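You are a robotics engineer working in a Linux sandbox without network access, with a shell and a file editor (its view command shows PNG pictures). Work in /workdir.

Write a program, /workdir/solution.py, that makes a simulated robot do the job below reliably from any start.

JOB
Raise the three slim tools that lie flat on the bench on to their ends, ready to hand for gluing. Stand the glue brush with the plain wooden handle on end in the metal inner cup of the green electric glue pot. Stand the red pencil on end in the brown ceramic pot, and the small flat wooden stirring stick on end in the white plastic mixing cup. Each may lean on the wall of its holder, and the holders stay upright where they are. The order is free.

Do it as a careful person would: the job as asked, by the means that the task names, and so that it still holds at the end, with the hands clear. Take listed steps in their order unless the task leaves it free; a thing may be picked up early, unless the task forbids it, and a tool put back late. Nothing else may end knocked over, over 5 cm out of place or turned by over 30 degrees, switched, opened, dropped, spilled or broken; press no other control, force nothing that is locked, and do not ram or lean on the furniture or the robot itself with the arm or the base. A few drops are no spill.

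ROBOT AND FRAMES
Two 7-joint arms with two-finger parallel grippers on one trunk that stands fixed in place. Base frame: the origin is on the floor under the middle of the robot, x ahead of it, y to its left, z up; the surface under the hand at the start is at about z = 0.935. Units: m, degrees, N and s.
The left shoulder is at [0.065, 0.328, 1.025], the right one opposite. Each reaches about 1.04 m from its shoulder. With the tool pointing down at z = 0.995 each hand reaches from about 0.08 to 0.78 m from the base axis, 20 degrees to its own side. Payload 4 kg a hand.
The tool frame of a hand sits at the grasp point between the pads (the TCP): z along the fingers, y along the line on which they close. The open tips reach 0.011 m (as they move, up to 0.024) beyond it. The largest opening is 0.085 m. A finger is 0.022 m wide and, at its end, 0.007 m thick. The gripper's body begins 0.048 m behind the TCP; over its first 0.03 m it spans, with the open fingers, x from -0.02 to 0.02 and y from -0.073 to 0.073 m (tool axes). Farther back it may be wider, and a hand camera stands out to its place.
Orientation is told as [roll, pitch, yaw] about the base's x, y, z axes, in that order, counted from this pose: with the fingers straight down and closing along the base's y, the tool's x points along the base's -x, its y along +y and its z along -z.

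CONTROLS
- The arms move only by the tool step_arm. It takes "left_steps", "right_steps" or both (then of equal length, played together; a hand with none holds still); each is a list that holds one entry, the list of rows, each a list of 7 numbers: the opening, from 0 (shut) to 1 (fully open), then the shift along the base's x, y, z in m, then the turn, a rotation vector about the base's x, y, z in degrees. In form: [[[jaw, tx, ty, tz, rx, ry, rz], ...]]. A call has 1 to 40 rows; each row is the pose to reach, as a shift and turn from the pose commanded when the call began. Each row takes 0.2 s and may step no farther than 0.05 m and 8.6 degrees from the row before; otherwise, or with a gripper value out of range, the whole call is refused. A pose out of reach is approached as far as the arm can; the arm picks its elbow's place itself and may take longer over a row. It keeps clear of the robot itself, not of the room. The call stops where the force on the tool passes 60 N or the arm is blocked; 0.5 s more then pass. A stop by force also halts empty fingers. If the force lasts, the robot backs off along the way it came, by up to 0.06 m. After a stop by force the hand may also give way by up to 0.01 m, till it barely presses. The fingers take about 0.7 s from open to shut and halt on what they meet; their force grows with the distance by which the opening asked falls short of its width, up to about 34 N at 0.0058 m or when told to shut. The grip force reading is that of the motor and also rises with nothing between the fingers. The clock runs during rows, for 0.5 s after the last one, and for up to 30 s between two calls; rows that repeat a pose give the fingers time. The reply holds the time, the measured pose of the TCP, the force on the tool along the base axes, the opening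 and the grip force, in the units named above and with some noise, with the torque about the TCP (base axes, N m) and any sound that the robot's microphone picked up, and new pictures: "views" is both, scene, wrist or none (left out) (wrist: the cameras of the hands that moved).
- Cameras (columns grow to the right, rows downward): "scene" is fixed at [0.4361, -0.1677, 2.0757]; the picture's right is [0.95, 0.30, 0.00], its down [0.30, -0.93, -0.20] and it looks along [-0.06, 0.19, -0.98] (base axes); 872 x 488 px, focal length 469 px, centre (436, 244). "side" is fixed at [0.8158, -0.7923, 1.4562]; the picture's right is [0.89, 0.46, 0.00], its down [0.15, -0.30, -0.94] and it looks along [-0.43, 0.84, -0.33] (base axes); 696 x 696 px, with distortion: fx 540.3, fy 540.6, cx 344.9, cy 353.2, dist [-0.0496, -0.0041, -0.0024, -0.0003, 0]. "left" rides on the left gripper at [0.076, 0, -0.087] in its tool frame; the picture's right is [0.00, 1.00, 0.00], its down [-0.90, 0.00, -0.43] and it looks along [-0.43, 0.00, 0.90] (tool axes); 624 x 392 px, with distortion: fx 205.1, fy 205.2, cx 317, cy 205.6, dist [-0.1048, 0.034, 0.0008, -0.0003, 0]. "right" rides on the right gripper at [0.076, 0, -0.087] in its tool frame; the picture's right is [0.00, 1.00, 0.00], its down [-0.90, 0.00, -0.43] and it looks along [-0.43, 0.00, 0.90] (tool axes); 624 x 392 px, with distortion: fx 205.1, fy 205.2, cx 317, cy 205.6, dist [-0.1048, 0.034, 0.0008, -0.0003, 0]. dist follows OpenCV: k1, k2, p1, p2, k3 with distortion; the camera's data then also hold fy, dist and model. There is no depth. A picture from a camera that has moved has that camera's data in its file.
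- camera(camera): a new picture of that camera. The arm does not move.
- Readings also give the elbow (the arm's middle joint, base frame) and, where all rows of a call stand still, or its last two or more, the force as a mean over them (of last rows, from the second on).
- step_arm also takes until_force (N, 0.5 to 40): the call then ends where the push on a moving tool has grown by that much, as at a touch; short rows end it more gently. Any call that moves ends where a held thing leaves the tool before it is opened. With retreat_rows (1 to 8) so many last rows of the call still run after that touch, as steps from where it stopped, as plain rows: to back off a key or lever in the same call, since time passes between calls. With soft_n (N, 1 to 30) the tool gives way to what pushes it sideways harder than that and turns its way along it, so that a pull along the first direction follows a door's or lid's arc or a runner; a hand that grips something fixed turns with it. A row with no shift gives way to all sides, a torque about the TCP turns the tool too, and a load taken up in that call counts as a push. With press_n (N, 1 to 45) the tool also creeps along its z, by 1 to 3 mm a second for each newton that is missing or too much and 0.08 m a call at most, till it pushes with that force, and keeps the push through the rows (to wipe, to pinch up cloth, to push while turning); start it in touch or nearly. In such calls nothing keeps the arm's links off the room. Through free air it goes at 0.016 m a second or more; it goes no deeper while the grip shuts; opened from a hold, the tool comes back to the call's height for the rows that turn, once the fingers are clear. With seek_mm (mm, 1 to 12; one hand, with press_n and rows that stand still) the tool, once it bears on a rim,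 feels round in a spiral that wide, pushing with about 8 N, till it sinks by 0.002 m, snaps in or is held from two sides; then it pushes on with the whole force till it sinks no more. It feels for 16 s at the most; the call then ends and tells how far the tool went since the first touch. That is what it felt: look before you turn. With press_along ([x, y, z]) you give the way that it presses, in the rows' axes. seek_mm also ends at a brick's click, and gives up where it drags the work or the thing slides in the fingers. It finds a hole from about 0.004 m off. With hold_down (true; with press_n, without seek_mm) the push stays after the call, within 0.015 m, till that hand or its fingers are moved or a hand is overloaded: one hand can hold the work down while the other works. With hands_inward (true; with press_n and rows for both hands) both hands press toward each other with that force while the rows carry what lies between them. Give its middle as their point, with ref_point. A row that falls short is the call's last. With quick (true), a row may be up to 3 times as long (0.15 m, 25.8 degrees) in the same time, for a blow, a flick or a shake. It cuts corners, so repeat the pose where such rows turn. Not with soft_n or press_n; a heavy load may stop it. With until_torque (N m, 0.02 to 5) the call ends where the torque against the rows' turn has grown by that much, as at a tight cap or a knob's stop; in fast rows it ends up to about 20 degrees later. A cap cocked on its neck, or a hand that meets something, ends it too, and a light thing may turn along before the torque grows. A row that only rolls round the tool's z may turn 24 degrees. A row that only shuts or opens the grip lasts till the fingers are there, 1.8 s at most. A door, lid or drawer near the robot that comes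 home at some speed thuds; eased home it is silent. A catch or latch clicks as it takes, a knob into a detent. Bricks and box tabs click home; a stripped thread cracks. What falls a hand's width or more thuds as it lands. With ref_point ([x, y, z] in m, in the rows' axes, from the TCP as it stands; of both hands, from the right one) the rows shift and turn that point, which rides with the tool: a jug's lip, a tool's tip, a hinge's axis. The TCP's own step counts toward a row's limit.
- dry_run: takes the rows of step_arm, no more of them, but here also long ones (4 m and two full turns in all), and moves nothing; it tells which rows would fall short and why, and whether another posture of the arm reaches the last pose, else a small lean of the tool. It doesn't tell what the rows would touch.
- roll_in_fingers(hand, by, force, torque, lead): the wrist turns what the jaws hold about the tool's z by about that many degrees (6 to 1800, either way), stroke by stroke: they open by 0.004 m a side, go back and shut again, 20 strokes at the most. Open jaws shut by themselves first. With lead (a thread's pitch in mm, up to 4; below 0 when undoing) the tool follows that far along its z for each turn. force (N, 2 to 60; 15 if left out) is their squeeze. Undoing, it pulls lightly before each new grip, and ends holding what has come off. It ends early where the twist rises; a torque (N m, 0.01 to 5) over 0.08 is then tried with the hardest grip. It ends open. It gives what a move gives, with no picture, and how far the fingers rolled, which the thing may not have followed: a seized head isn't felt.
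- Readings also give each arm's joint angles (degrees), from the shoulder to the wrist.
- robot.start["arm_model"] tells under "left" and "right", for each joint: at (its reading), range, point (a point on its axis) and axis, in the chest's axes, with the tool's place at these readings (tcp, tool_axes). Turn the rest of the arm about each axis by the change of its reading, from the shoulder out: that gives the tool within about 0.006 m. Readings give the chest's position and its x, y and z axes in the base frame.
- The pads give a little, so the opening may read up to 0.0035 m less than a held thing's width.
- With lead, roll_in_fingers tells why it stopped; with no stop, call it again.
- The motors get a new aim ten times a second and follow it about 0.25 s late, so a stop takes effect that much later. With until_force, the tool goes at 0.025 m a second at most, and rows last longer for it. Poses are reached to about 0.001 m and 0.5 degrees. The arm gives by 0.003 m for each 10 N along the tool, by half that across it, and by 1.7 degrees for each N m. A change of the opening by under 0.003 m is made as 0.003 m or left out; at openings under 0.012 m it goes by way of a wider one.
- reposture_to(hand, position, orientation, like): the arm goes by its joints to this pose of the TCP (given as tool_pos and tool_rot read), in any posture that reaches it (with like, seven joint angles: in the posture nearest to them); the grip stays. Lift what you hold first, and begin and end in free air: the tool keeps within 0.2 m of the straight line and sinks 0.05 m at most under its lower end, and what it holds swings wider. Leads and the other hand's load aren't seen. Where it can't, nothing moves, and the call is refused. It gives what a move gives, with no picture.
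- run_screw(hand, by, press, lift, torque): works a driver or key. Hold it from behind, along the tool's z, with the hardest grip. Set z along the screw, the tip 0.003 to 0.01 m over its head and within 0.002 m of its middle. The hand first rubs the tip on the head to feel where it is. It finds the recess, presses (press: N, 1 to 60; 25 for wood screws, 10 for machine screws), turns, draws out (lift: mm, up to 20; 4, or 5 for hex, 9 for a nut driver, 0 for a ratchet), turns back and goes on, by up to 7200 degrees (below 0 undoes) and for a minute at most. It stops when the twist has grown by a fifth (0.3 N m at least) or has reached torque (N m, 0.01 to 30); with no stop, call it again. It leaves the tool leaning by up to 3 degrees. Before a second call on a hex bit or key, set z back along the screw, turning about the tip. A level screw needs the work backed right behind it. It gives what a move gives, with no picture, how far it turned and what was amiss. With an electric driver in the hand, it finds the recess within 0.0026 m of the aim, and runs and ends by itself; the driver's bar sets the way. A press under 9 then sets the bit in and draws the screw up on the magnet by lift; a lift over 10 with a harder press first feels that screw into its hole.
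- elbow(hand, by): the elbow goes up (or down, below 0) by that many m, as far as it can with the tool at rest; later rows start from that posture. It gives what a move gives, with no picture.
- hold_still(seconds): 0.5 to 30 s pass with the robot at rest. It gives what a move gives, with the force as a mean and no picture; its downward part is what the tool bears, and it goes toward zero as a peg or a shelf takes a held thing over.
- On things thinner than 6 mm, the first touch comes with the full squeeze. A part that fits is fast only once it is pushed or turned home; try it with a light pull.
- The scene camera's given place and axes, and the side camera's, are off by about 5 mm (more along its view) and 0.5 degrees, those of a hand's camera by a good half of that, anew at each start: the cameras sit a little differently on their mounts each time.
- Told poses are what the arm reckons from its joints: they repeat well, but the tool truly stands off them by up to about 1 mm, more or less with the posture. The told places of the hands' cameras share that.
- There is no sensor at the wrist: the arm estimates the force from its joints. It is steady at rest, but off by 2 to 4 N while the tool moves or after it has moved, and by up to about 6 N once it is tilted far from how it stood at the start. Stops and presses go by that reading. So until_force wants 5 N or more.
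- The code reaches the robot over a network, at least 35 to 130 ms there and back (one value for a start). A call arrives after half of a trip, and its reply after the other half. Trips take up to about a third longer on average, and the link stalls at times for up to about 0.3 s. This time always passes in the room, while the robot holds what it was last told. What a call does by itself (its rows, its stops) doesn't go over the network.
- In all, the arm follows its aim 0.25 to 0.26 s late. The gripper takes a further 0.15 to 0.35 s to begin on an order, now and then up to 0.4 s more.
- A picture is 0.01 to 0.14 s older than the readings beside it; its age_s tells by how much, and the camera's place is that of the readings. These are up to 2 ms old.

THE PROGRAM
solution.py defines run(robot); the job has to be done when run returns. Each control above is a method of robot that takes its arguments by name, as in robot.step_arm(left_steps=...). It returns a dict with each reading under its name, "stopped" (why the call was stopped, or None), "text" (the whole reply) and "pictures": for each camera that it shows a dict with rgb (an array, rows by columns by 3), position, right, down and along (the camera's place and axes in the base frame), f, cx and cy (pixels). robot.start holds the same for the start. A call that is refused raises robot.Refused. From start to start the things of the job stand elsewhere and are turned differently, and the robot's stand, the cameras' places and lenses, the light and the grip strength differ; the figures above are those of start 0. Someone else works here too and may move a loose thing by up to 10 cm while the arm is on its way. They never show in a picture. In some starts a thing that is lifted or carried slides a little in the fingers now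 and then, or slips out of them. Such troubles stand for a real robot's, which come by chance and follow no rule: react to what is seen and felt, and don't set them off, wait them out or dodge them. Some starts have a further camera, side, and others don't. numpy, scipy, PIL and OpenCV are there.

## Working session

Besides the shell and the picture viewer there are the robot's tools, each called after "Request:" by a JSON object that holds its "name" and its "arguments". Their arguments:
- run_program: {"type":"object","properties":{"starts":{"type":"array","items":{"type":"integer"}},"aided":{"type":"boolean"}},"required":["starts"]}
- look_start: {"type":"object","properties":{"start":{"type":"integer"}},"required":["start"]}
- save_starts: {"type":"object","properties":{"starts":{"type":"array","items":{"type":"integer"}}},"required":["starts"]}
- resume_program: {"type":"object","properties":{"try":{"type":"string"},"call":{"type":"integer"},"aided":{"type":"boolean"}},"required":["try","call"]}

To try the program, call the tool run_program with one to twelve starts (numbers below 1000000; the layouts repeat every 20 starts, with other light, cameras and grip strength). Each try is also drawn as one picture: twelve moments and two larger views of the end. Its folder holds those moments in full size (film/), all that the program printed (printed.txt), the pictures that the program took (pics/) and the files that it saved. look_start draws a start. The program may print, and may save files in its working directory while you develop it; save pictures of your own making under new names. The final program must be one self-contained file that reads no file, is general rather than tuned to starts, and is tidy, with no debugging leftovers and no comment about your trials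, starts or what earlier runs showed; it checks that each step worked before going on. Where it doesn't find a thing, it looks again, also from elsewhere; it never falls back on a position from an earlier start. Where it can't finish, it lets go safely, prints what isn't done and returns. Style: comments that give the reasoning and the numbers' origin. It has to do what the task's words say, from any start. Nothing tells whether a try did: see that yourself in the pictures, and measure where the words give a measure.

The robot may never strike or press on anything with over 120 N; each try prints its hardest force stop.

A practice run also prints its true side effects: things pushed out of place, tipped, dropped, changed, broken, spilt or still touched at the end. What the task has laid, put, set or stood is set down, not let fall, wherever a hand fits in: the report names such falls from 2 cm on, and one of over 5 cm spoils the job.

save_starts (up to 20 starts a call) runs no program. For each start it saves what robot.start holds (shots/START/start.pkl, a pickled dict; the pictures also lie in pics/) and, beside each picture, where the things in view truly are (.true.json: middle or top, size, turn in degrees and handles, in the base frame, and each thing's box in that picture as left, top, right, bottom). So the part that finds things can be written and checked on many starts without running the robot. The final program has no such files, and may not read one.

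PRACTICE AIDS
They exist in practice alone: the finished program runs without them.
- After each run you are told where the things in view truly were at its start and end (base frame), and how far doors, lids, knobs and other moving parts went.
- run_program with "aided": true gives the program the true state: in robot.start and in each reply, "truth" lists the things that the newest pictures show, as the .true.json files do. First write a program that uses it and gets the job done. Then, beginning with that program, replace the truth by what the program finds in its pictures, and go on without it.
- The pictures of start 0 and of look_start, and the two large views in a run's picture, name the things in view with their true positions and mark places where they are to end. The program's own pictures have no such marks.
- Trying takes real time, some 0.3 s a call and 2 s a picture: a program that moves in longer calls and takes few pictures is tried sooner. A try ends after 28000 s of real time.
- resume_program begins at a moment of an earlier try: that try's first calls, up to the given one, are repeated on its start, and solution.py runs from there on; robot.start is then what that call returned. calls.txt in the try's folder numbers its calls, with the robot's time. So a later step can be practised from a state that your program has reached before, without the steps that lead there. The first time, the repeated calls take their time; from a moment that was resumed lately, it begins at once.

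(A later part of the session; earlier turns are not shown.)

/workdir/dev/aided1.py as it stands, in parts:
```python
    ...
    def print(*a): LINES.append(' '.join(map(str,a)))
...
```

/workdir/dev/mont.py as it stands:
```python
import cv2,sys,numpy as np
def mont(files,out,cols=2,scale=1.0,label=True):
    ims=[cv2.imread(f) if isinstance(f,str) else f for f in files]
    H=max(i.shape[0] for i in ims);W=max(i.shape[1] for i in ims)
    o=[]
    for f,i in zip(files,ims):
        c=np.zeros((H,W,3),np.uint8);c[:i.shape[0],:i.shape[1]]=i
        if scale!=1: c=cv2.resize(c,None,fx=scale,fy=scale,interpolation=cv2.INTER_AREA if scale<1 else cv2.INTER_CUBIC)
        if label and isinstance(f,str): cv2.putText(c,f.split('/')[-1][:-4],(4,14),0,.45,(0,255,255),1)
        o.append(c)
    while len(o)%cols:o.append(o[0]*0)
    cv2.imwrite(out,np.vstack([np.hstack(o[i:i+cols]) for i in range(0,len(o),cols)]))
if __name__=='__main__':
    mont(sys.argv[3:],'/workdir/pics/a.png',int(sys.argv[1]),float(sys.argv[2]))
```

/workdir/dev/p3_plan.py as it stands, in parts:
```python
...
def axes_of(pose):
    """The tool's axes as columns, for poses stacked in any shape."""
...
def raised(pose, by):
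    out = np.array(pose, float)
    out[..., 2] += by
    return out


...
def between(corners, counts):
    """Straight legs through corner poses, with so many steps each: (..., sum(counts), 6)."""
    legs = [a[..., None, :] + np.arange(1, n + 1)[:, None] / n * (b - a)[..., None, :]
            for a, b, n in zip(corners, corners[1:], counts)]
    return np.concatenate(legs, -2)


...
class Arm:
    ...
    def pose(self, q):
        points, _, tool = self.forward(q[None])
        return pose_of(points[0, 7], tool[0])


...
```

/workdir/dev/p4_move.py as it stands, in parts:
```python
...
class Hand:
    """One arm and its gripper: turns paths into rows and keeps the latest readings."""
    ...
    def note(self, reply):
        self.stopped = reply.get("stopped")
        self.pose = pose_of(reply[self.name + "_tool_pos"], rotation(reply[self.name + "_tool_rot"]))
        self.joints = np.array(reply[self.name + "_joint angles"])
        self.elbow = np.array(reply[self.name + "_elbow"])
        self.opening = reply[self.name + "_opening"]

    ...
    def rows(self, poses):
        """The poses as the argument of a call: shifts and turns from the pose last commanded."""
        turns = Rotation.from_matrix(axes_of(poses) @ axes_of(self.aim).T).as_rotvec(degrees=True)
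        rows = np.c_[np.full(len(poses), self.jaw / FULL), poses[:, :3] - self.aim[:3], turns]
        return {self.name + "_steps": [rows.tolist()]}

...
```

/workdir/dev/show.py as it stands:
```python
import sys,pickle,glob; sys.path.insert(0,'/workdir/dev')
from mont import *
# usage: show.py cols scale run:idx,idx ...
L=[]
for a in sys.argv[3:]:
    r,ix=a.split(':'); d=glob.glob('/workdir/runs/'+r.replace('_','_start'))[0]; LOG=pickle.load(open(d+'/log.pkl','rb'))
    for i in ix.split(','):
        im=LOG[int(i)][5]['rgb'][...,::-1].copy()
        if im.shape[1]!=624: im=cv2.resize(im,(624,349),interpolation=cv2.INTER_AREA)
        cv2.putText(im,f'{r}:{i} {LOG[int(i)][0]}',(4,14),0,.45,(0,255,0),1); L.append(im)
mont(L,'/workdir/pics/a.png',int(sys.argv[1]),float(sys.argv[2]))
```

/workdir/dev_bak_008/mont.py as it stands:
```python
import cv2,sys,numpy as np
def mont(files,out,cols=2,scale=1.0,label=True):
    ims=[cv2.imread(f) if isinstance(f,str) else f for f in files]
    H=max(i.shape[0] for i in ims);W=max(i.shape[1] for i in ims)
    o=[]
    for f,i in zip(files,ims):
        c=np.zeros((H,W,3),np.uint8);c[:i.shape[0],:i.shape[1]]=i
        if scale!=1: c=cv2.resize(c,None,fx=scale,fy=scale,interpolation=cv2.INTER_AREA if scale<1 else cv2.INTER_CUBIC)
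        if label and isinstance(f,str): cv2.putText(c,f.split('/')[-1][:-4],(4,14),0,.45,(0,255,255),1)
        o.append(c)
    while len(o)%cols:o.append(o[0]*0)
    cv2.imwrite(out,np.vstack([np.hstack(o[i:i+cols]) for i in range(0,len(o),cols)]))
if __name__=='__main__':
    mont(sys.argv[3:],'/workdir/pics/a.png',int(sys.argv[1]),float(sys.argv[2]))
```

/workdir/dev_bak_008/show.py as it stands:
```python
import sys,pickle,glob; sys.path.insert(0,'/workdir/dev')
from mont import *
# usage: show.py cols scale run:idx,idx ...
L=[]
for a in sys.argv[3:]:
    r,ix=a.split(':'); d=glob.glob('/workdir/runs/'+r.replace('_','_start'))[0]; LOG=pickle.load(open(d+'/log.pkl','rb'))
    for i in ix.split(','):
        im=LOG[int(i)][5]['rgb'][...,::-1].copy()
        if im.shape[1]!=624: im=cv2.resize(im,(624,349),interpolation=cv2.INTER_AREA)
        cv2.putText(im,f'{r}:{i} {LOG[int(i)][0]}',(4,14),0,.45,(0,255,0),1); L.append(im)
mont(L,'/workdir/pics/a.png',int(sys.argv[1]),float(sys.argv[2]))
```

```bash
cd /workdir && for s in 13 14 16 17 18 19 22 24; do echo ---- $s; grep -E '!!|==|END|two 0|two 1' runs/012_start$s/lines.txt | grep -v '!!DRY' | cut -c1-190 | head -32; grep -c '!!DRY' runs/012_start$s/lines.txt; done
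```

```text
---- 13
   0.0 == glue brush
  49.3 !!STOP stand/bring stopped in row 16 (left hand): the held thing left the tool; the commanded pose is now the measured one
  49.3 !!PRINT Setback with the glue brush: the left hand didn't arrive (stopped in row 16 (left hand): the held thing left the tool; the commanded pose is now the measured one).
  51.5 !!TOOL SHIFT glue brush [0.418, 0.203, 0.944] [0.408, 0.198, 0.943] 27.0 -154.0
  53.9 == stirring stick
  93.9 !!TOOL SHIFT stirring stick [0.308, -0.01, 0.938] [0.306, -0.077, 0.938] -101.0 -101.0
  93.9 !!TOOL SHIFT stirring stick [0.306, -0.077, 0.938] [0.305, -0.105, 0.938] -101.0 -101.0
  93.9    match 7 fetch/still_there/find stirring stick 0.72 [ 0.312 -0.042 76.903] err 63 !!FALSE
 142.6    standing 14 stirring stick 0.71 two 0.50 true 99 [0.939, 1.098]
 144.7    standing 15 stirring stick 1.00 two 1.00 true 99 [0.939, 1.098]
 144.7 == pencil
 188.7    standing 22 pencil 0.44 two 0.00 true 102 [0.939, 1.109]
 190.8    standing 23 pencil 1.00 two 0.97 true 102 [0.939, 1.109]
 197.3 == glue brush
 209.6 !!REFUSED reposture_to fetch/hover it found no way there; nothing moved
 232.1 !!REFUSED reposture_to fetch/hover it found no way there; nothing moved
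 259.6 !!STOP stand stopped in row 27 (left hand): the force on the tool changed by as much as was asked; the commanded pose now l
 267.1    standing 33 glue brush 1.00 two 0.81 true 40 [0.985, 1.15]
 270.7 END cpu 30 [('glue brush', 40), ('stirring stick', 99), ('pencil', 102)]
3
---- 14
   0.0 == glue brush
  54.1 !!STOP stand/bring stopped in row 18 (left hand): the held thing left the tool; the commanded pose is now the measured one
  54.1 !!PRINT Setback with the glue brush: the left hand didn't arrive (stopped in row 18 (left hand): the held thing left the tool; the commanded pose is now the measured one).
  56.2 !!TOOL SHIFT glue brush [0.416, 0.186, 0.946] [0.37, 0.164, 0.943] 24.0 25.0
  58.7 == stirring stick
  93.3 !!HOLDER SHIFT mixing cup [0.426, 0.001, 0.978] [0.455, -0.003, 0.978] 0
 111.1    standing 12 stirring stick 0.93 two 0.74 true 125 [0.939, 1.074]
 113.4    standing 13 stirring stick 0.82 two 0.78 true 125 [0.939, 1.074]
 113.4 == pencil
 169.2    standing 20 pencil 0.00 two 0.00 true 99 [0.939, 1.11]
 171.4    standing 21 pencil 1.00 two 1.00 true 99 [0.939, 1.11]
 177.1 == glue brush
 232.2    standing 31 glue brush 1.00 two 0.99 true 11 [0.988, 1.188]
 235.9 == pencil
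 256.5    standing 37 pencil 1.00 two 0.15 true 99 [0.939, 1.11]
 258.3    standing 38 pencil 1.00 two 0.97 true 99 [0.939, 1.11]
 261.9 END cpu 33 [('glue brush', 11), ('stirring stick', 125), ('pencil', 99)]
2
---- 16
   0.0 == glue brush
  81.7    standing 9 glue brush 1.00 two 1.00 true 12 [0.988, 1.188]
  81.7 == stirring stick
 123.7 !!HOLDER SHIFT mixing cup [0.363, 0.014, 0.978] [0.363, 0.019, 0.978] 1
 131.0    standing 16 stirring stick 1.00 two 0.98 true 99 [0.939, 1.098]
 131.0 == pencil
 181.2    standing 23 pencil 0.00 two 0.00 true 97 [0.939, 1.111]
 183.3    standing 24 pencil 1.00 two 1.00 true 97 [0.939, 1.111]
 188.5 END cpu 19 [('glue brush', 12), ('stirring stick', 99), ('pencil', 97)]
1
---- 17
   0.0 == glue brush
  46.8 !!TOOL SHIFT glue brush [0.3, 0.232, 0.943] [0.311, 0.217, 0.943] -89.0 -109.0
  46.8 !!STOP fetch/pinch stopped in row 7 (left hand): the held thing left the tool; the commanded pose is now the measured one
  46.8 !!PRINT Setback with the glue brush: the left hand didn't arrive (stopped in row 7 (left hand): the held thing left the tool; the commanded pose is now the measured one).
  51.5 == stirring stick
  76.1 !!TOOL SHIFT stirring stick [0.303, 0.132, 0.938] [0.314, 0.086, 0.938] 40.0 40.0
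 111.5    standing 14 stirring stick 1.00 two 1.00 true 100 [0.939, 1.098]
 111.5 == pencil
 167.3    standing 21 pencil 1.00 two 0.68 true 61 [0.938, 1.092]
 169.4    standing 22 pencil 1.00 two 0.92 true 61 [0.938, 1.092]
 172.1 == glue brush
 194.8 !!STOP fetch/pinch stopped in row 4 (left hand): the held thing left the tool; the commanded pose is now the measured one
 194.8 !!PRINT Setback with the glue brush: the left hand didn't arrive (stopped in row 4 (left hand): the held thing left the tool; the commanded pose is now the measured one).
 199.9 == pencil
 211.3    match 29 survey/locate/scan/find pencil 0.67 [  0.456  -0.186 160.439] err 63 !!FALSE
 230.0    match 31 fetch/scan/find pencil 0.76 [ 0.461 -0.115 17.551] err 47 !!FALSE
 261.7    match 35 fetch/locate/scan/find pencil 0.74 [  0.459  -0.158 354.032] err 48 !!FALSE
 279.7    match 36 fetch/scan/find pencil 0.66 [  0.36   -0.104 277.174] err 66 !!FALSE
 286.5 !!REFUSED reposture_to fetch/hover it found no way there; nothing moved
 303.5    match 37 fetch/scan/find pencil 0.74 [ 0.483 -0.106 16.265] err 71 !!FALSE
 340.6 !!PRINT Setback with the pencil: it can't be gripped.
 347.0 == glue brush
 374.7 !!TOOL SHIFT glue brush [0.309, 0.219, 0.943] [0.293, 0.223, 0.943] -111.0 -113.0
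 374.7 !!STOP fetch/pinch stopped in row 7 (left hand): the held thing left the tool; the commanded pose is now the measured one
 374.7 !!PRINT Setback with the glue brush: the left hand didn't arrive (stopped in row 7 (left hand): the held thing left the tool; the commanded pose is now the measured one).
 379.4 == pencil
 393.4    match 49 fetch/scan/find pencil 0.75 [ 0.468 -0.112 28.37 ] err 55 !!FALSE
 414.8    match 52 fetch/scan/find pencil 0.78 [  0.455  -0.122 206.5  ] err 39 !!FALSE
 436.1    match 55 fetch/scan/find pencil 0.73 [ 0.468 -0.11  19.496] err 56 !!FALSE
 450.3 !!PRINT Setback with the pencil: it can't be gripped.
 460.9 == glue brush
 517.4    standing 66 glue brush 1.00 two 0.98 true 10 [0.988, 1.188]
13
---- 18
   0.0 == glue brush
  72.2    standing 9 glue brush 1.00 two 1.00 true 12 [0.988, 1.188]
  72.2 == stirring stick
  83.6 !!REFUSED reposture_to fetch/hover it found no way there; nothing moved
  83.6 !!REFUSED reposture_to fetch/hover it found no way there; nothing moved
 116.0    standing 16 stirring stick 1.00 two 1.00 true 102 [0.939, 1.097]
 116.0 == pencil
 162.3 !!STOP stand stopped in row 22 (right hand): the force on the tool changed by as much as was asked; the commanded pose now 
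 169.8    standing 23 pencil 0.00 two 0.00 true 96 [0.939, 1.111]
 171.9    standing 24 pencil 1.00 two 1.00 true 96 [0.939, 1.111]
 178.7    match 25 overview/find pencil 0.60 [  0.472  -0.388 100.027] err 62 !!FALSE
 178.7 == pencil
 178.7    match 26 survey/overview/find pencil 0.61 [  0.472  -0.388 100.188] err 62 !!FALSE
 193.1    standing 29 pencil 1.00 two 0.98 true 96 [0.939, 1.111]
 199.1    match 30 overview/find pencil 0.60 [ 0.471 -0.374 97.204] err 48 !!FALSE
 199.1 == pencil
 199.1    match 31 survey/overview/find pencil 0.60 [ 0.472 -0.389 99.712] err 62 !!FALSE
 209.8    standing 34 pencil 1.00 two 0.89 true 96 [0.939, 1.111]
 212.8    match 35 overview/find pencil 0.60 [ 0.472 -0.389 99.808] err 62 !!FALSE
 212.8 == pencil
 212.8    match 36 survey/overview/find pencil 0.61 [ 0.471 -0.374 96.993] err 47 !!FALSE
 224.7    standing 39 pencil 1.00 two 0.92 true 96 [0.939, 1.111]
 227.0    match 40 overview/find pencil 0.60 [  0.472  -0.388 100.159] err 62 !!FALSE
 227.0 == pencil
 227.0    match 41 survey/overview/find pencil 0.59 [  0.469  -0.371 279.623] err 44 !!FALSE
 237.8    standing 44 pencil 1.00 two 0.91 true 96 [0.939, 1.111]
 240.2    match 45 overview/find pencil 0.60 [ 0.471 -0.374 97.037] err 48 !!FALSE
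 240.2 == pencil
 240.2    match 46 survey/overview/find pencil 0.60 [  0.472  -0.388 100.061] err 62 !!FALSE
 251.8    standing 49 pencil 1.00 two 0.92 true 96 [0.939, 1.111]
 254.2    match 50 overview/find pencil 0.60 [ 0.471 -0.374 97.783] err 48 !!FALSE
 254.2 !!PRINT Not done: the pencil isn't seen standing in the brown pot.
4
---- 19
   0.0 == glue brush
  73.2    standing 9 glue brush 1.00 two 1.00 true 8 [0.988, 1.189]
  73.2 == stirring stick
 104.6 !!HOLDER SHIFT mixing cup [0.429, 0.089, 0.978] [0.427, 0.083, 0.978] 0
 111.7    standing 16 stirring stick 0.48 two 0.48 true 98 [0.939, 1.098]
 113.8    standing 17 stirring stick 1.00 two 1.00 true 98 [0.939, 1.098]
 113.8 == pencil
 165.7    standing 28 pencil 0.00 two 0.00 true 117 [0.938, 1.093]
 167.8    standing 29 pencil 0.73 two 0.67 true 117 [0.938, 1.093]
 169.6    standing 30 pencil 0.66 two 0.67 true 117 [0.938, 1.093]
 172.4 == pencil
 242.4 !!PRINT Setback with the pencil: it can't be gripped.
 251.7 == pencil
 281.6    match 54 fetch/still_there/find pencil 0.63 [  0.521  -0.171 187.837] err 84 !!FALSE
 338.9 !!PRINT Setback with the pencil: it isn't found.
 343.6 == pencil
 392.6    match 78 fetch/still_there/find pencil 0.64 [  0.51   -0.169 197.682] err 79 !!FALSE
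 402.0    match 80 fetch/locate/scan/find pencil 0.74 [  0.505  -0.304 104.445] err 76 !!FALSE
 402.0 !!PRINT Setback with the pencil: it can't be gripped.
 413.2 == pencil
 413.2    match 82 survey/overview/find pencil 0.64 [  0.446  -0.257 242.121] err 31 !!FALSE
 425.4    standing 85 pencil 0.00 two 0.00 true 117 [0.938, 1.093]
 427.1    standing 86 pencil 1.00 two 1.00 true 117 [0.938, 1.093]
 434.2 == pencil
 483.4 !!PRINT Setback with the pencil: it can't be gripped.
 493.0 !!PRINT Not done: the pencil isn't seen standing in the brown pot.
 493.0 END cpu 82 [('glue brush', 8), ('stirring stick', 98), ('pencil', 117)]
8
---- 22
   0.0 == glue brush
  58.9    standing 8 glue brush 1.00 two 0.98 true 9 [0.988, 1.189]
  58.9 == stirring stick
 112.5    standing 15 stirring stick 1.00 two 0.93 true 101 [0.939, 1.097]
 112.5 == pencil
 162.3    standing 22 pencil 0.03 two 0.00 true 99 [0.938, 1.11]
 165.1    standing 23 pencil 1.00 two 0.92 true 99 [0.938, 1.11]
 172.2 END cpu 17 [('glue brush', 9), ('stirring stick', 101), ('pencil', 99)]
0
---- 24
   0.0 == glue brush
  58.6    standing 9 glue brush 1.00 two 1.00 true 8 [0.988, 1.189]
  58.6 == stirring stick
 109.3    standing 16 stirring stick 1.00 two 1.00 true 99 [0.939, 1.098]
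 109.3 == pencil
 168.3 !!PRINT Setback with the pencil: it doesn't go into the brown pot.
 198.2 == pencil
 246.7    standing 34 pencil 0.00 two 0.00 true 115 [0.938, 1.093]
 248.7    standing 35 pencil 0.67 two 0.67 true 115 [0.938, 1.093]
 250.3    standing 36 pencil 0.21 two 0.67 true 115 [0.938, 1.093]
 257.6 == pencil
 296.7 !!REFUSED reposture_to fetch/hover it found no way there; nothing moved
 296.7 !!REFUSED reposture_to fetch/hover it found no way there; nothing moved
 313.2 !!REFUSED reposture_to fetch/hover it found no way there; nothing moved
 313.2 !!REFUSED reposture_to fetch/hover it found no way there; nothing moved
 334.0 !!REFUSED reposture_to fetch/hover it found no way there; nothing moved
 334.0 !!REFUSED reposture_to fetch/hover it found no way there; nothing moved
 356.9 !!PRINT Setback with the pencil: it can't be gripped.
 366.9 == pencil
 402.8 !!REFUSED reposture_to fetch/hover it found no way there; nothing moved
 402.8 !!REFUSED reposture_to fetch/hover it found no way there; nothing moved
 419.0 !!REFUSED reposture_to fetch/hover it found no way there; nothing moved
 419.0 !!REFUSED reposture_to fetch/hover it found no way there; nothing moved
 447.5 !!REFUSED reposture_to fetch/hover it found no way there; nothing moved
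 447.5 !!REFUSED reposture_to fetch/hover it found no way there; nothing moved
 459.6 !!PRINT Setback with the pencil: it can't be gripped.
 469.4 == pencil
 485.9 !!REFUSED reposture_to fetch/hover it found no way there; nothing moved
 485.9 !!REFUSED reposture_to fetch/hover it found no way there; nothing moved
 502.3 !!REFUSED reposture_to fetch/hover it found no way there; nothing moved
 502.3 !!REFUSED reposture_to fetch/hover it found no way there; nothing moved
 537.9 !!REFUSED reposture_to fetch/hover it found no way there; nothing moved
14
```

```bash
cd /workdir && grep -E 'plan glue|inhand|fetched|STOP|match.*fetch.*glue brush|cost' runs/012_start17/lines.txt | grep -v 'pencil' | cut -c1-170 | head -50; for s in 13 14; do grep -E 'plan glue|inhand|STOP|match.*fetch.*glue brush' runs/012_start$s/lines.txt | cut -c1-170 | head -5; done; python3 dev/show.py 3 0.8 012_16:22,23,24 012_19:28,29,30 012_17:5,27,45
```

```text
  34.9  cost 25.0 best 25.0 n 18
  37.9  plan glue brush left (False, 15, 0.04) [-103.0, 25.0, -155.0, 122.0, 23.0, 73.0, -58.0]
  37.9    match 3 fetch/scan/find glue brush 0.92 [  0.303   0.232 179.973] err 3
  40.4    match 4 fetch/still_there/find glue brush 0.80 [  0.303   0.232 179.502] err 3
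  46.8 !!STOP fetch/pinch stopped in row 7 (left hand): the held thing left the tool; the commanded pose is now the measured one
  70.0  cost 9.4 best 9.4 n 70
  73.6    match 6 fetch/scan/find glue brush 0.95 [  0.313   0.215 158.636] err 3
  80.6    match 8 fetch/scan/find glue brush 0.96 [  0.314   0.216 159.104] err 3
  80.6  cost 2.8 best 2.8 n 81
  84.6    match 9 fetch/scan/find glue brush 0.95 [  0.313   0.217 158.956] err 2
  93.8  fetched
  97.3    inhand stand/bring [28.9 -1.1 43.5] nominal [27.9  0.  43.6] op 0.0119 tilt 72
 104.8    inhand stand/overview [28.8 -0.5 43.9] nominal [27.9  0.  43.6] op 0.0119 tilt 99
 123.3  cost 4.0 best 4.0 n 91
 123.3  cost 4.8 best 4.0 n 91
 123.3  cost 5.5 best 4.0 n 91
 123.3  cost 5.9 best 4.0 n 91
 123.3  cost 7.8 best 4.0 n 91
 123.3  cost 8.0 best 4.0 n 91
 123.3  cost 9.2 best 4.0 n 91
 137.6  cost 12.3 best 4.0 n 91
 149.7  fetched
 153.0    inhand stand/bring [26.1  1.1 40.9] nominal [26.7 -0.  41.7] op 0.0075 tilt 72
 160.1    inhand stand/overview [25.2  0.6 41. ] nominal [26.7 -0.  41.7] op 0.0075 tilt 96
 181.4  cost 25.7 best 25.7 n 15
 181.4  cost 32.2 best 25.7 n 15
 186.5  plan glue brush left (False, 15, 0.055) [79.0, -30.0, 25.0, 124.0, 22.0, 73.0, -39.0]
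 186.5    match 26 fetch/scan/find glue brush 0.96 [  0.313   0.215 159.27 ] err 3
 188.9    match 27 fetch/still_there/find glue brush 0.80 [  0.314   0.216 158.185] err 3
 194.8 !!STOP fetch/pinch stopped in row 4 (left hand): the held thing left the tool; the commanded pose is now the measured one
 226.6  cost 71.6 best 71.6 n 67
 238.3  cost 160.7 best 160.7 n 70
 255.6    match 34 fetch/locate/scan/find glue brush 0.96 [  0.313   0.218 157.913] err 4
 276.0  cost 194.9 best 194.9 n 64
 300.2  cost 294.4 best 279.0 n 36
 303.5  cost 35.4 best 35.4 n 69
 316.5  cost 41.2 best 35.4 n 69
 334.2    match 40 fetch/locate/scan/find glue brush 0.96 [  0.313   0.218 157.949] err 4
 355.4  cost 30.2 best 30.2 n 17
 363.1  cost 35.8 best 30.2 n 17
 366.0  plan glue brush left (False, 15, 0.04) [44.0, -23.0, 10.0, 122.0, 8.0, 66.0, -15.0]
 366.0    match 45 fetch/scan/find glue brush 0.95 [  0.312   0.217 158.464] err 3
 368.4    match 46 fetch/still_there/find glue brush 0.86 [  0.312   0.217 157.565] err 3
 374.7 !!STOP fetch/pinch stopped in row 7 (left hand): the held thing left the tool; the commanded pose is now the measured one
 388.6  cost 27.6 best 27.6 n 64
 404.4  cost 101.0 best 101.0 n 67
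 410.8  cost 9.0 best 9.0 n 80
 425.9  cost 198.0 best 198.0 n 64
 443.7  cost 102.0 best 102.0 n 60
 470.6  cost 20.0 best 20.0 n 14
  36.4  plan glue brush left (False, 15, 0.04) [-103.0, 24.0, -156.0, 122.0, 23.0, 72.0, -58.0]
  36.4    match 3 fetch/scan/find glue brush 0.91 [  0.304   0.235 179.767] err 5
  38.8    match 4 fetch/still_there/find glue brush 0.77 [  0.303   0.237 178.555] err 5
  49.3 !!STOP stand/bring stopped in row 16 (left hand): the held thing left the tool; the commanded pose is now the measured one
  91.4    match 6 fetch/scan/find glue brush 0.41 [  0.402   0.201 296.859] err 7
  40.1  plan glue brush left (False, 15, 0.04) [-104.0, 25.0, -155.0, 122.0, 23.0, 73.0, -58.0]
  40.1    match 3 fetch/scan/find glue brush 0.93 [  0.301   0.235 179.976] err 3
  42.8    match 4 fetch/still_there/find glue brush 0.81 [  0.301   0.238 178.302] err 5
  54.1 !!STOP stand/bring stopped in row 18 (left hand): the held thing left the tool; the commanded pose is now the measured one
  77.0    match 6 fetch/scan/find glue brush 0.97 [  0.37    0.166 295.322] err 2
```

View /workdir/pics/a.png

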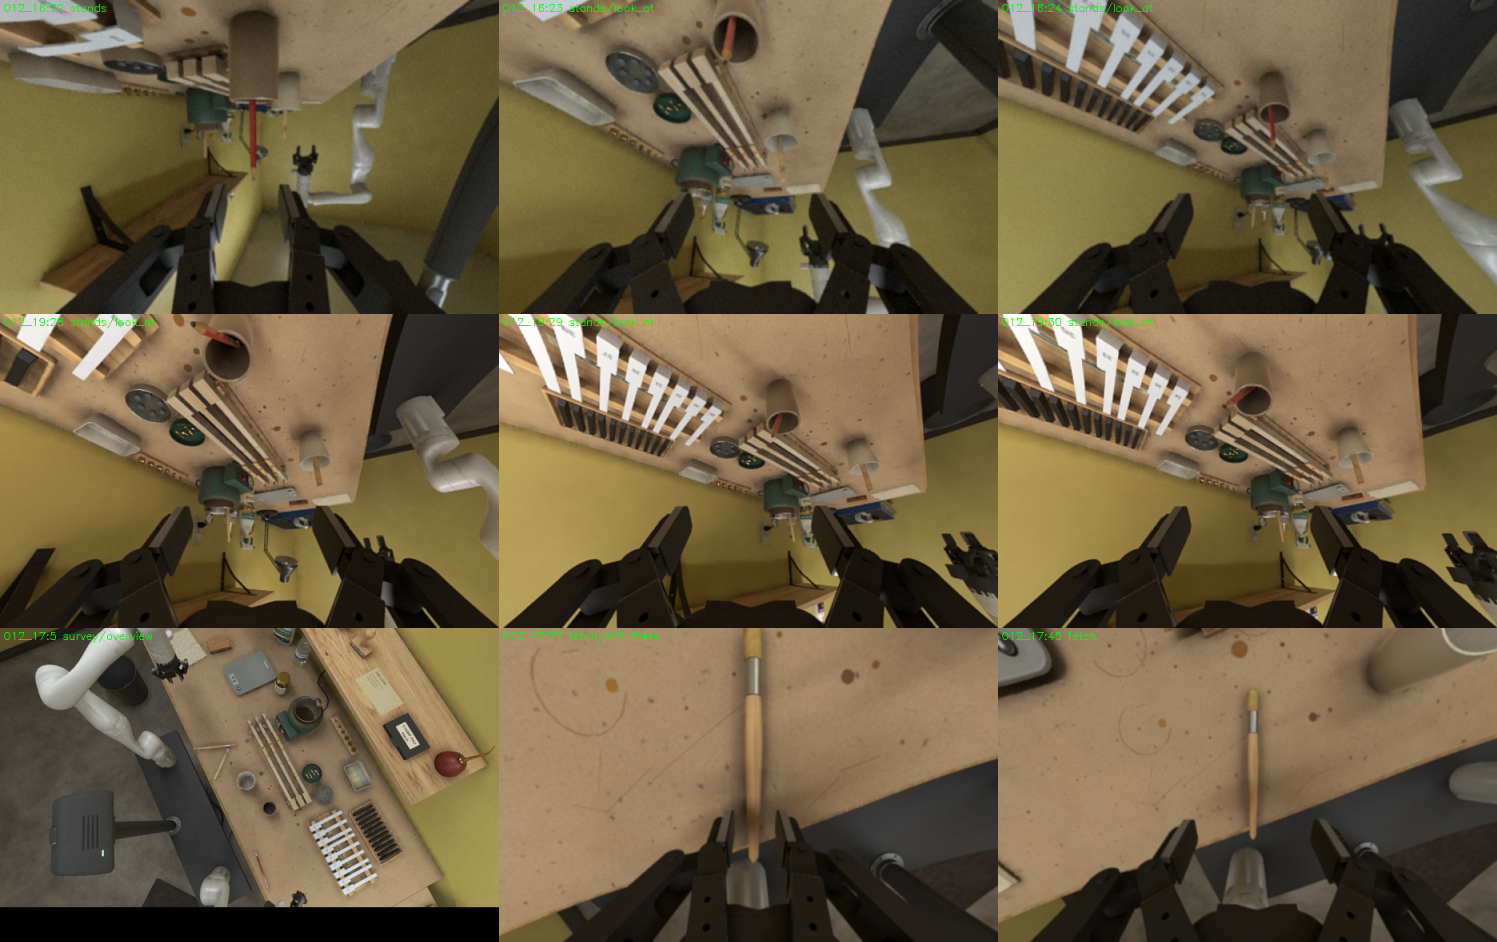

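```bash
cd /workdir && sed -n 8,20p runs/012_start17/calls.txt; cat > dev/x_lift.py <<'E'
def run(robot):
    np.set_printoptions(precision=4,suppress=True,linewidth=200)
    h=Hand(robot,'left'); h.jaw=0
    def rep(r):
        x=[t for t in r.get('truth',[]) if t['name']=='glue brush']
        h.note(r)
        print(r['clock'],r['left_opening'],r['left_gripper_force'],r['left_ft_force'],h.pose,x and (((np.array(x[0]['centre'])-h.pose[:3])@axes_of(h.pose)*1000).round(1),x[0]['tilt']),r['stopped'])
    rep(robot.start)
    for i in range(8):
        p=raised(h.aim,.012)
        r=robot.step_arm(**h.rows(between([h.aim,p],[2])),views='wrist'); h.aim=p; rep(r)
        if r['stopped']: break
    for i in range(4):
        r=robot.step_arm(**h.rows(between([h.aim,h.aim],[20])),views='wrist'); rep(r)
E
cat dev/p1_head.py dev/p2_see.py dev/p3_plan.py dev/p4_move.py dev/x_lift.py > solution.py
```

```text
8 20.7 s step_arm
9 20.8 s camera
10 26.4 s step_arm
11 34.9 s reposture_to
12 35.1 s dry_run
13 37.9 s step_arm
14 38.1 s camera
15 40.4 s step_arm
16 40.5 s camera
17 42.9 s step_arm
18 45.1 s step_arm
19 46.8 s step_arm
20 49.0 s step_arm
```

Request:
{"name": "resume_program", "arguments": {"try": "012_start17", "call": 18, "aided": true}}

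```text
start 17: the program ran to its end; ended at 69 s after 9 calls; force stops 0; side effects: none; picture: runs/013_start17/film.png
truly, at the start (base frame, m): glue brush middle [0.3, 0.233, 0.943], turned -90.0 degrees; glue pot liner middle [0.725, 0.15, 1.056], turned -90.0 degrees; stirring stick middle [0.304, 0.133, 0.938], turned 40.0 degrees; mixing cup middle [0.366, 0.003, 0.978], turned -44.0 degrees; pencil middle [0.26, -0.361, 0.939], turned -96.0 degrees; brush jar middle [0.401, -0.142, 0.977], turned -57.0 degrees; kitchen scale tare button middle [0.534, 0.425, 0.954], slid to -0.0 (shut 0.0, open 0.002); white keytop middle [0.6, -0.335, 0.956], turned -90.0 degrees; white keytop middle [0.6, -0.37, 0.956], turned -90.0 degrees; white keytop middle [0.6, -0.3, 0.956], turned -90.0 degrees; white keytop middle [0.6, -0.405, 0.956], turned -90.0 degrees; white keytop middle [0.6, -0.44, 0.956], turned -90.0 degrees; white keytop middle [0.6, -0.475, 0.956], turned -90.0 degrees; keytop rack middle [0.597, -0.44, 0.95], turned -90.0 degrees; white keytop middle [0.6, -0.51, 0.956], turned -90.0 degrees; white keytop middle [0.6, -0.545, 0.956], turned -90.0 degrees
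truly, at the end (base frame, m): glue brush middle [0.313, 0.203, 0.943], turned -100.0 degrees; glue pot liner middle [0.725, 0.15, 1.056], turned -90.0 degrees; stirring stick middle [0.303, 0.132, 0.938], turned 40.0 degrees; mixing cup middle [0.366, 0.003, 0.978], turned -44.0 degrees; pencil middle [0.26, -0.361, 0.939], turned -96.0 degrees; brush jar middle [0.401, -0.142, 0.977], turned -57.0 degrees; loose bare key middle [0.505, 0.027, 0.973], turned -90.0 degrees; kitchen scale tare button middle [0.534, 0.425, 0.954], slid to -0.0 (shut 0.0, open 0.002); loose bare key middle [0.538, 0.027, 0.973], turned -90.0 degrees; key cradle middle [0.538, 0.015, 0.951], turned -90.0 degrees; white keytop middle [0.6, -0.475, 0.956], turned -90.0 degrees; white keytop middle [0.6, -0.44, 0.956], turned -90.0 degrees; white keytop middle [0.6, -0.51, 0.956], turned -90.0 degrees; white keytop middle [0.6, -0.405, 0.956], turned -90.0 degrees; glue pot switch middle [0.614, 0.133, 0.982], turned to -14.0 degrees (shut -14.0, open 14.0); white keytop middle [0.6, -0.545, 0.956], turned -90.0 degrees
truly, parts that move: kitchen scale tare button slides from 0 (shut) to 2 (open) mm: -0 at the start, -0 to -0 on the way, -0 at the end; glue pot switch turns from -14 (shut) to 14 (open) degrees: -14 at the start, -14 to -14 on the way, -14 at the end; ink pad lid turns from 0 (shut) to 165 (open) degrees: -0 at the start, -0 to -0 on the way, -0 at the end
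45.1 0.0133 22.0 [1.4, 2.4, -0.4] [  0.2567   0.2318   0.9621 179.3521  15.1001  -0.1931] (array([36.8, -0.6, 29.7]), 90) None
46.1 0.0133 21.6 [1.0, 1.5, -0.2] [  0.2576   0.2319   0.9737 179.4261  15.1     -0.0965] (array([37. , -0.5, 29.4]), 90) None
47.2 0.0133 21.2 [2.5, 1.5, -1.2] [  0.2566   0.232    0.986  179.3521  15.1001  -0.1931] (array([37.9, -0.4, 29.9]), 90) None
48.2 0.0133 22.2 [1.2, 1.6, -0.9] [  0.2573   0.2321   0.9974 179.3521  15.1001  -0.1931] (array([37.1, -0.3, 30.1]), 90) None
49.2 0.0133 21.9 [2.1, 2.0, -1.4] [  0.2567   0.2314   1.01   179.3524  15.2001  -0.193 ] (array([37.8, -1. , 30. ]), 90) None
50.4 0.0 17.8 [0.7, 2.9, -1.6] [  0.2567   0.2319   1.022  179.3524  15.2001  -0.193 ] (array([34. , 28.5, 91. ]), 90) stopped in row 2 (left hand): the held thing left the tool; the commanded pose is now the measured one
55.0 0.0 18.3 [0.7, 2.8, -1.5] [  0.2567   0.232    1.0219 179.3524  15.2001  -0.193 ] (array([34. , 28.6, 90.9]), 90) None
59.6 0.0 17.4 [0.7, 2.9, -1.6] [  0.2567   0.232    1.0219 179.3524  15.2001  -0.193 ] (array([34. , 28.6, 90.9]), 90) None
64.3 0.0 18.1 [0.7, 2.8, -1.6] [  0.2567   0.232    1.0219 179.3524  15.2001  -0.193 ] (array([34. , 28.6, 90.9]), 90) None
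68.9 0.0 17.5 [0.7, 2.8, -1.6] [  0.2567   0.232    1.0219 179.3524  15.2001  -0.193 ] (array([34. , 28.6, 90.9]), 90) None
```

```bash
cd /workdir && awk '$1>130 && $1<260' runs/012_start24/lines.txt | cut -c1-170 | head -42; echo; grep -h '!!DRY' runs/012_start1[3468]/lines.txt runs/012_start17/lines.txt | cut -c1-220 | head -16; grep -h inhand runs/012_*/lines.txt | awk '{print $3,$4,$5,$6,$7,$8,$9,$10,$11,$12}' | head -60 | paste - - | cut -c1-170; awk '$1>240' runs/012_start13/lines.txt | cut -c1-150 | head -12
```

```text
 130.9  plan pencil right (True, 15, 0.032) [98.0, -38.0, 46.0, 119.0, 30.0, 75.0, -14.0]
 130.9    match 18 fetch/scan/find mixing cup 0.15 [ 0.344 -0.04 ] err 122
 130.9    match 18 fetch/scan/find brown pot 0.43 [ 0.439 -0.13 ] err 5
 130.9    match 18 fetch/scan/find pencil 0.97 [ 0.352 -0.244 46.25 ] err 2
 133.2    match 19 fetch/still_there/find pencil 0.93 [ 0.353 -0.244 46.045] err 3
 139.7  fetched
 145.2    inhand stand/bring [28.3  0.9 31.9] nominal [31.1  0.  31.7] op 0.0067 tilt 61
 145.2    match 20 stand/bring/find brown pot 1.00 [ 0.438 -0.141] err 8
 152.6    inhand stand/overview [27.6  0.9 31.5] nominal [31.1  0.  31.7] op 0.0067 tilt 96
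 152.6    match 21 stand/overview/find brown pot 0.97 [ 0.428 -0.121] err 17
 157.2    inhand stand/bring [28.3  1.2 31.7] nominal [31.1  0.  31.7] op 0.0067 tilt 61
 157.2    match 22 stand/bring/find brown pot 0.99 [ 0.438 -0.141] err 7
 158.7    inhand stand/bring [29.1  0.5 32.2] nominal [31.1  0.  31.7] op 0.0067 tilt 61
 158.7    match 23 stand/bring/find brown pot 1.00 [ 0.438 -0.142] err 8
 165.9    inhand stand/overview [27.6  1.3 32.1] nominal [31.1  0.  31.7] op 0.0067 tilt 96
 165.9    match 24 stand/overview/find brown pot 0.96 [ 0.43  -0.121] err 16
 168.3 !!PRINT Setback with the pencil: it doesn't go into the brown pot.
 198.2    match 25 overview/find glue brush 0.42 [  0.412  -0.009 216.929] err 386
 198.2    match 25 overview/find stirring stick 0.34 [ 0.53  -0.045 89.665] err 80
 198.2    match 25 overview/find pencil 0.83 [ 0.347 -0.229 44.5  ] err 18
 198.2 == pencil
 198.2    match 26 survey/overview/find glue pot 0.76 [0.763 0.117] err 18
 198.2    match 26 survey/overview/find mixing cup 0.76 [ 0.458 -0.014] err 17
 198.2    match 26 survey/overview/find brown pot 1.00 [ 0.429 -0.118] err 17
 198.2    match 26 survey/overview/find pencil 0.83 [ 0.348 -0.228 44.73 ] err 18
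 205.8    match 27 survey/locate/scan/find mixing cup 0.92 [ 0.472 -0.029] err 6
 205.8    match 27 survey/locate/scan/find brown pot 1.00 [ 0.442 -0.134] err 6
 205.8    match 27 survey/locate/scan/find pencil 0.99 [ 0.358 -0.248 44.921] err 6
 207.9    match 28 locate/scan/find mixing cup 0.73 [ 0.471 -0.028] err 5
 207.9    match 28 locate/scan/find brown pot 1.00 [ 0.441 -0.134] err 5
 207.9    match 28 locate/scan/find pencil 0.99 [ 0.356 -0.248 45.527] err 5
 214.1  reposture fetch/hover right [75.0, -28.0, 61.0, 85.0, 26.0, 108.0, -45.0]
 214.1  cost 10.8 best 10.8 n 88
 218.1  plan pencil right (True, 15, 0.046) [96.0, -43.0, 46.0, 119.0, 32.0, 79.0, -12.0]
 218.1    match 29 fetch/scan/find mixing cup 0.16 [ 0.345 -0.07 ] err 128
 218.1    match 29 fetch/scan/find brown pot 0.29 [ 0.413 -0.172] err 44
 218.1    match 29 fetch/scan/find pencil 0.97 [ 0.354 -0.244 45.504] err 2
 220.4    match 30 fetch/still_there/find pencil 0.94 [ 0.355 -0.244 46.161] err 3
 226.9  fetched
 232.4    inhand stand/bring [41.8  1.2 35.6] nominal [44.6  0.  35.3] op 0.0067 tilt 61
 232.4    match 31 stand/bring/find brown pot 1.00 [ 0.438 -0.142] err 8
 239.7    inhand stand/overview [41.6  0.8 36.1] nominal [44.6  0.  35.3] op 0.0067 tilt 96

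  56.7 !!DRY fetch/hover 15, 16, 17, 18, 19, 20, 21, 22 (row 8: joint 6, 7 at its end (1 is at the shoulder); short by 0.035 m and 105.0 degrees; another posture of the arm reaches the last pose)
  56.7 !!DRY fetch/hover 15, 16, 17, 18, 19, 20, 21, 22 (row 8: joint 6, 7 at its end (1 is at the shoulder); short by 0.036 m and 107.0 degrees; another posture of the arm reaches the last pose)
  75.6 !!DRY fetch/hover d would fall short: row 26, 27 (row 26: joint 6, 7 at its end (1 is at the shoulder); short by 0.003 m and 27.0 degrees; another posture of the arm reaches the last pose)
  61.9 !!DRY fetch/hover  14, 15, 16, 17, 18, 19, 20, 21 (row 8: joint 6, 7 at its end (1 is at the shoulder); short by 0.025 m and 88.0 degrees; another posture of the arm reaches the last pose)
  61.9 !!DRY fetch/hover  14, 15, 16, 17, 18, 19, 20, 21 (row 8: joint 6, 7 at its end (1 is at the shoulder); short by 0.023 m and 81.0 degrees; another posture of the arm reaches the last pose)
  89.0 !!DRY fetch/hover rt: row 24, 25, 26, 27, 35, 36 (row 24: joint 6, 7 at its end (1 is at the shoulder); short by 0.004 m and 23.0 degrees; another posture of the arm reaches the last pose)
  36.8 !!DRY fetch/hover ft hand would fall short: row 28 (row 28: joint 4 at its end (1 is at the shoulder); short by 0.056 m and 318.0 degrees; another posture of the arm reaches the last pose)
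  36.8 !!DRY fetch/hover ft hand would fall short: row 27 (row 27: joint 6 at its end (1 is at the shoulder); short by 0.054 m and 291.0 degrees; another posture of the arm reaches the last pose)
  49.1 !!DRY stand/bring ft hand would fall short: row 20 (row 20: joint 4 at its end (1 is at the shoulder); short by 0.023 m and 301.0 degrees; another posture of the arm reaches the last pose)
 123.9 !!DRY fetch/hover  short: row 24, 25, 26, 27, 28 (row 24: joint 6, 7 at its end (1 is at the shoulder); short by 0.007 m and 58.0 degrees; another posture of the arm reaches the last pose)
 123.3 !!DRY fetch/hover  would fall short: row 8, 9, 10 (row 8: joint 6, 7 at its end (1 is at the shoulder); short by 0.003 m and 28.0 degrees; another posture of the arm reaches the last pose)
 123.3 !!DRY fetch/hover  would fall short: row 8, 9, 10 (row 8: joint 6, 7 at its end (1 is at the shoulder); short by 0.003 m and 26.0 degrees; another posture of the arm reaches the last pose)
 123.3 !!DRY fetch/hover  would fall short: row 8, 9, 10 (row 8: joint 6, 7 at its end (1 is at the shoulder); short by 0.005 m and 45.0 degrees; another posture of the arm reaches the last pose)
 123.3 !!DRY fetch/hover hand would fall short: row 8, 9 (row 8: joint 6, 7 at its end (1 is at the shoulder); short by 0.003 m and 22.0 degrees; another posture of the arm reaches the last pose)
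 123.3 !!DRY fetch/hover  would fall short: row 8, 9, 10 (row 8: joint 6, 7 at its end (1 is at the shoulder); short by 0.006 m and 43.0 degrees; another posture of the arm reaches the last pose)
 123.3 !!DRY fetch/hover d would fall short: row 27, 28 (row 27: joint 6, 7 at its end (1 is at the shoulder); short by 0.002 m and 16.0 degrees; another posture of the arm reaches the last pose)
stand/bring [40. -0.9 51. ] nominal [39.2 0. 50.1] op	stand/overview [40. -0.7 51.2] nominal [39.2 0. 50.1] op 0.012
stand/bring [61.3 -0.6 23.3] nominal [60. 0. 20.5] op 0.0072	stand/overview [61.1 -0.3 23.4] nominal [60. 0. 20.5] op 0.0072
stand/bring [37.2 0.9 27.2] nominal [40. 0. 16.5] op 0.0132	stand/overview [36.9 1.2 25.1] nominal [40. 0. 16.5] op 0.0132
stand/bring [23.6 0.1 46.3] nominal [32.8 -0. 33.1] op 0.012	stand/bring [24. -0.2 44.9] nominal [32.8 -0. 33.1] op 0.012
stand/overview [24.4 -0.7 44.8] nominal [32.8 -0. 33.1] op 0.012	stand/bring [57.1 1. 39.7] nominal [58.1 0. 38.9] op 0.0067
stand/overview [57.2 0.1 39.7] nominal [58.1 0. 38.9] op 0.0067	stand/bring [54.1 -0.5 17.1] nominal [55. 0. 16.5] op 0.012
stand/overview [57.3 -1.1 18.2] nominal [55. 0. 16.5] op 0.012	stand/bring [36.1 -0. 17.3] nominal [40. 0. 16.5] op 0.0137
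stand/overview [35.6 0.9 17.1] nominal [40. 0. 16.5] op 0.0137	stand/bring [54.1 -0.3 38.5] nominal [57.9 0. 39.9] op 0.012
stand/overview [53.4 0.5 37.7] nominal [57.9 0. 39.9] op 0.012	stand/bring [60.5 -0.3 39.4] nominal [58.1 0. 38.9] op 0.0076
stand/overview [60.2 -1.4 39.7] nominal [58.1 0. 38.9] op 0.0076	stand/bring [28.9 -1.1 43.5] nominal [27.9 0. 43.6] op 0.0119
stand/overview [28.8 -0.5 43.9] nominal [27.9 0. 43.6] op 0.0119	stand/bring [26.1 1.1 40.9] nominal [26.7 -0. 41.7] op 0.0075
stand/overview [25.2 0.6 41. ] nominal [26.7 -0. 41.7] op	stand/bring [38. -1.2 29.7] nominal [39.8 -0. 29.9] op 0.0133
stand/overview [38.6 -0.4 29.3] nominal [39.8 -0. 29.9] op 0.0133	stand/bring [49.8 -0.4 35.8] nominal [54.3 -0. 33.7] op 0.012
stand/overview [49.7 -0.5 37. ] nominal [54.3 -0. 33.7] op	stand/bring [38.5 -0.1 52.4] nominal [39.2 0. 50.1] op 0.012
stand/overview [38.6 -0.6 53.6] nominal [39.2 0. 50.1] op 0.012	stand/bring [70.3 0.5 21.9] nominal [60. -0. 20.5] op 0.0072
stand/overview [69.6 0.3 21.8] nominal [60. -0. 20.5] op 0.0072	stand/bring [35.8 1.3 29.4] nominal [39.8 -0. 29.9] op 0.0132
stand/overview [36. 0.1 30.3] nominal [39.8 -0. 29.9] op 0.0132	stand/bring [28.4 -0.2 31.7] nominal [32.8 -0. 33.1] op 0.012
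stand/overview [28.6 0.2 30.8] nominal [32.8 -0. 33.1] op 0.012	stand/bring [28.4 -1.3 30.9] nominal [31.1 0. 31.7] op 0.0068
stand/bring [28.4 -0.4 31.6] nominal [31.1 0. 31.7] op 0.0068	stand/overview [28. -1. 31.2] nominal [31.1 0. 31.7] op 0.0068
stand/bring [41. 0.2 17.5] nominal [40. -0. 16.5] op 0.0132	stand/overview [40.9 0.9 16.8] nominal [40. -0. 16.5] op 0.0132
stand/bring [34.3 0.9 33.5] nominal [32.8 -0. 33.1] op 0.012	stand/overview [34.5 -0.3 33. ] nominal [32.8 -0. 33.1] op
stand/bring [53.7 1.2 40.8] nominal [58.1 0. 38.9] op 0.0077	stand/overview [53. 0.5 42. ] nominal [58.1 0. 38.9] op
stand/bring [40.3 0.1 30.2] nominal [39.8 -0. 29.9] op 0.0132	stand/overview [40. -0.6 29.9] nominal [39.8 -0. 29.9] op 0.0132
stand/bring [31.9 -0.6 32.5] nominal [32.8 -0. 33.1] op 0.012	stand/overview [31. 0.3 32.5] nominal [32.8 -0. 33.1] op 0.012
stand/bring [28.3 0.9 31.9] nominal [31.1 0. 31.7] op 0.0067	stand/overview [27.6 0.9 31.5] nominal [31.1 0. 31.7] op 0.0067
stand/bring [28.3 1.2 31.7] nominal [31.1 0. 31.7] op 0.0067	stand/bring [29.1 0.5 32.2] nominal [31.1 0. 31.7] op 0.0067
stand/overview [27.6 1.3 32.1] nominal [31.1 0. 31.7] op 0.0067	stand/bring [41.8 1.2 35.6] nominal [44.6 0. 35.3] op 0.0067
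stand/overview [41.6 0.8 36.1] nominal [44.6 0. 35.3] op 0.0067	
 241.1    match 29 fetch/still_there/find glue brush 0.76 [  0.404   0.2   297.41 ] err 4
 247.5  fetched
 250.7    inhand stand/bring [37.2  0.9 27.2] nominal [40.   0.  16.5] op 0.0132 tilt 28
 250.7    match 30 stand/bring/find glue pot 0.77 [0.72  0.149] err 5
 259.6 !!STOP stand stopped in row 27 (left hand): the force on the tool changed by as much as was asked; the commanded pose now l
 259.6    inhand stand/overview [36.9  1.2 25.1] nominal [40.   0.  16.5] op 0.0132 tilt 23
 259.6    match 31 stand/overview/find glue pot 0.85 [0.734 0.155] err 10
 263.6  stood None
 263.6    standing 32 glue brush 1.00 two -1.00 true 40 [0.985, 1.15]
 267.1    standing 33 glue brush 1.00 two 0.81 true 40 [0.985, 1.15]
 270.7    match 34 overview/find glue brush 0.39 [  0.387   0.008 172.88 ] err 384
 270.7    match 34 overview/find stirring stick 0.28 [  0.45    0.009 156.903] err 25
```

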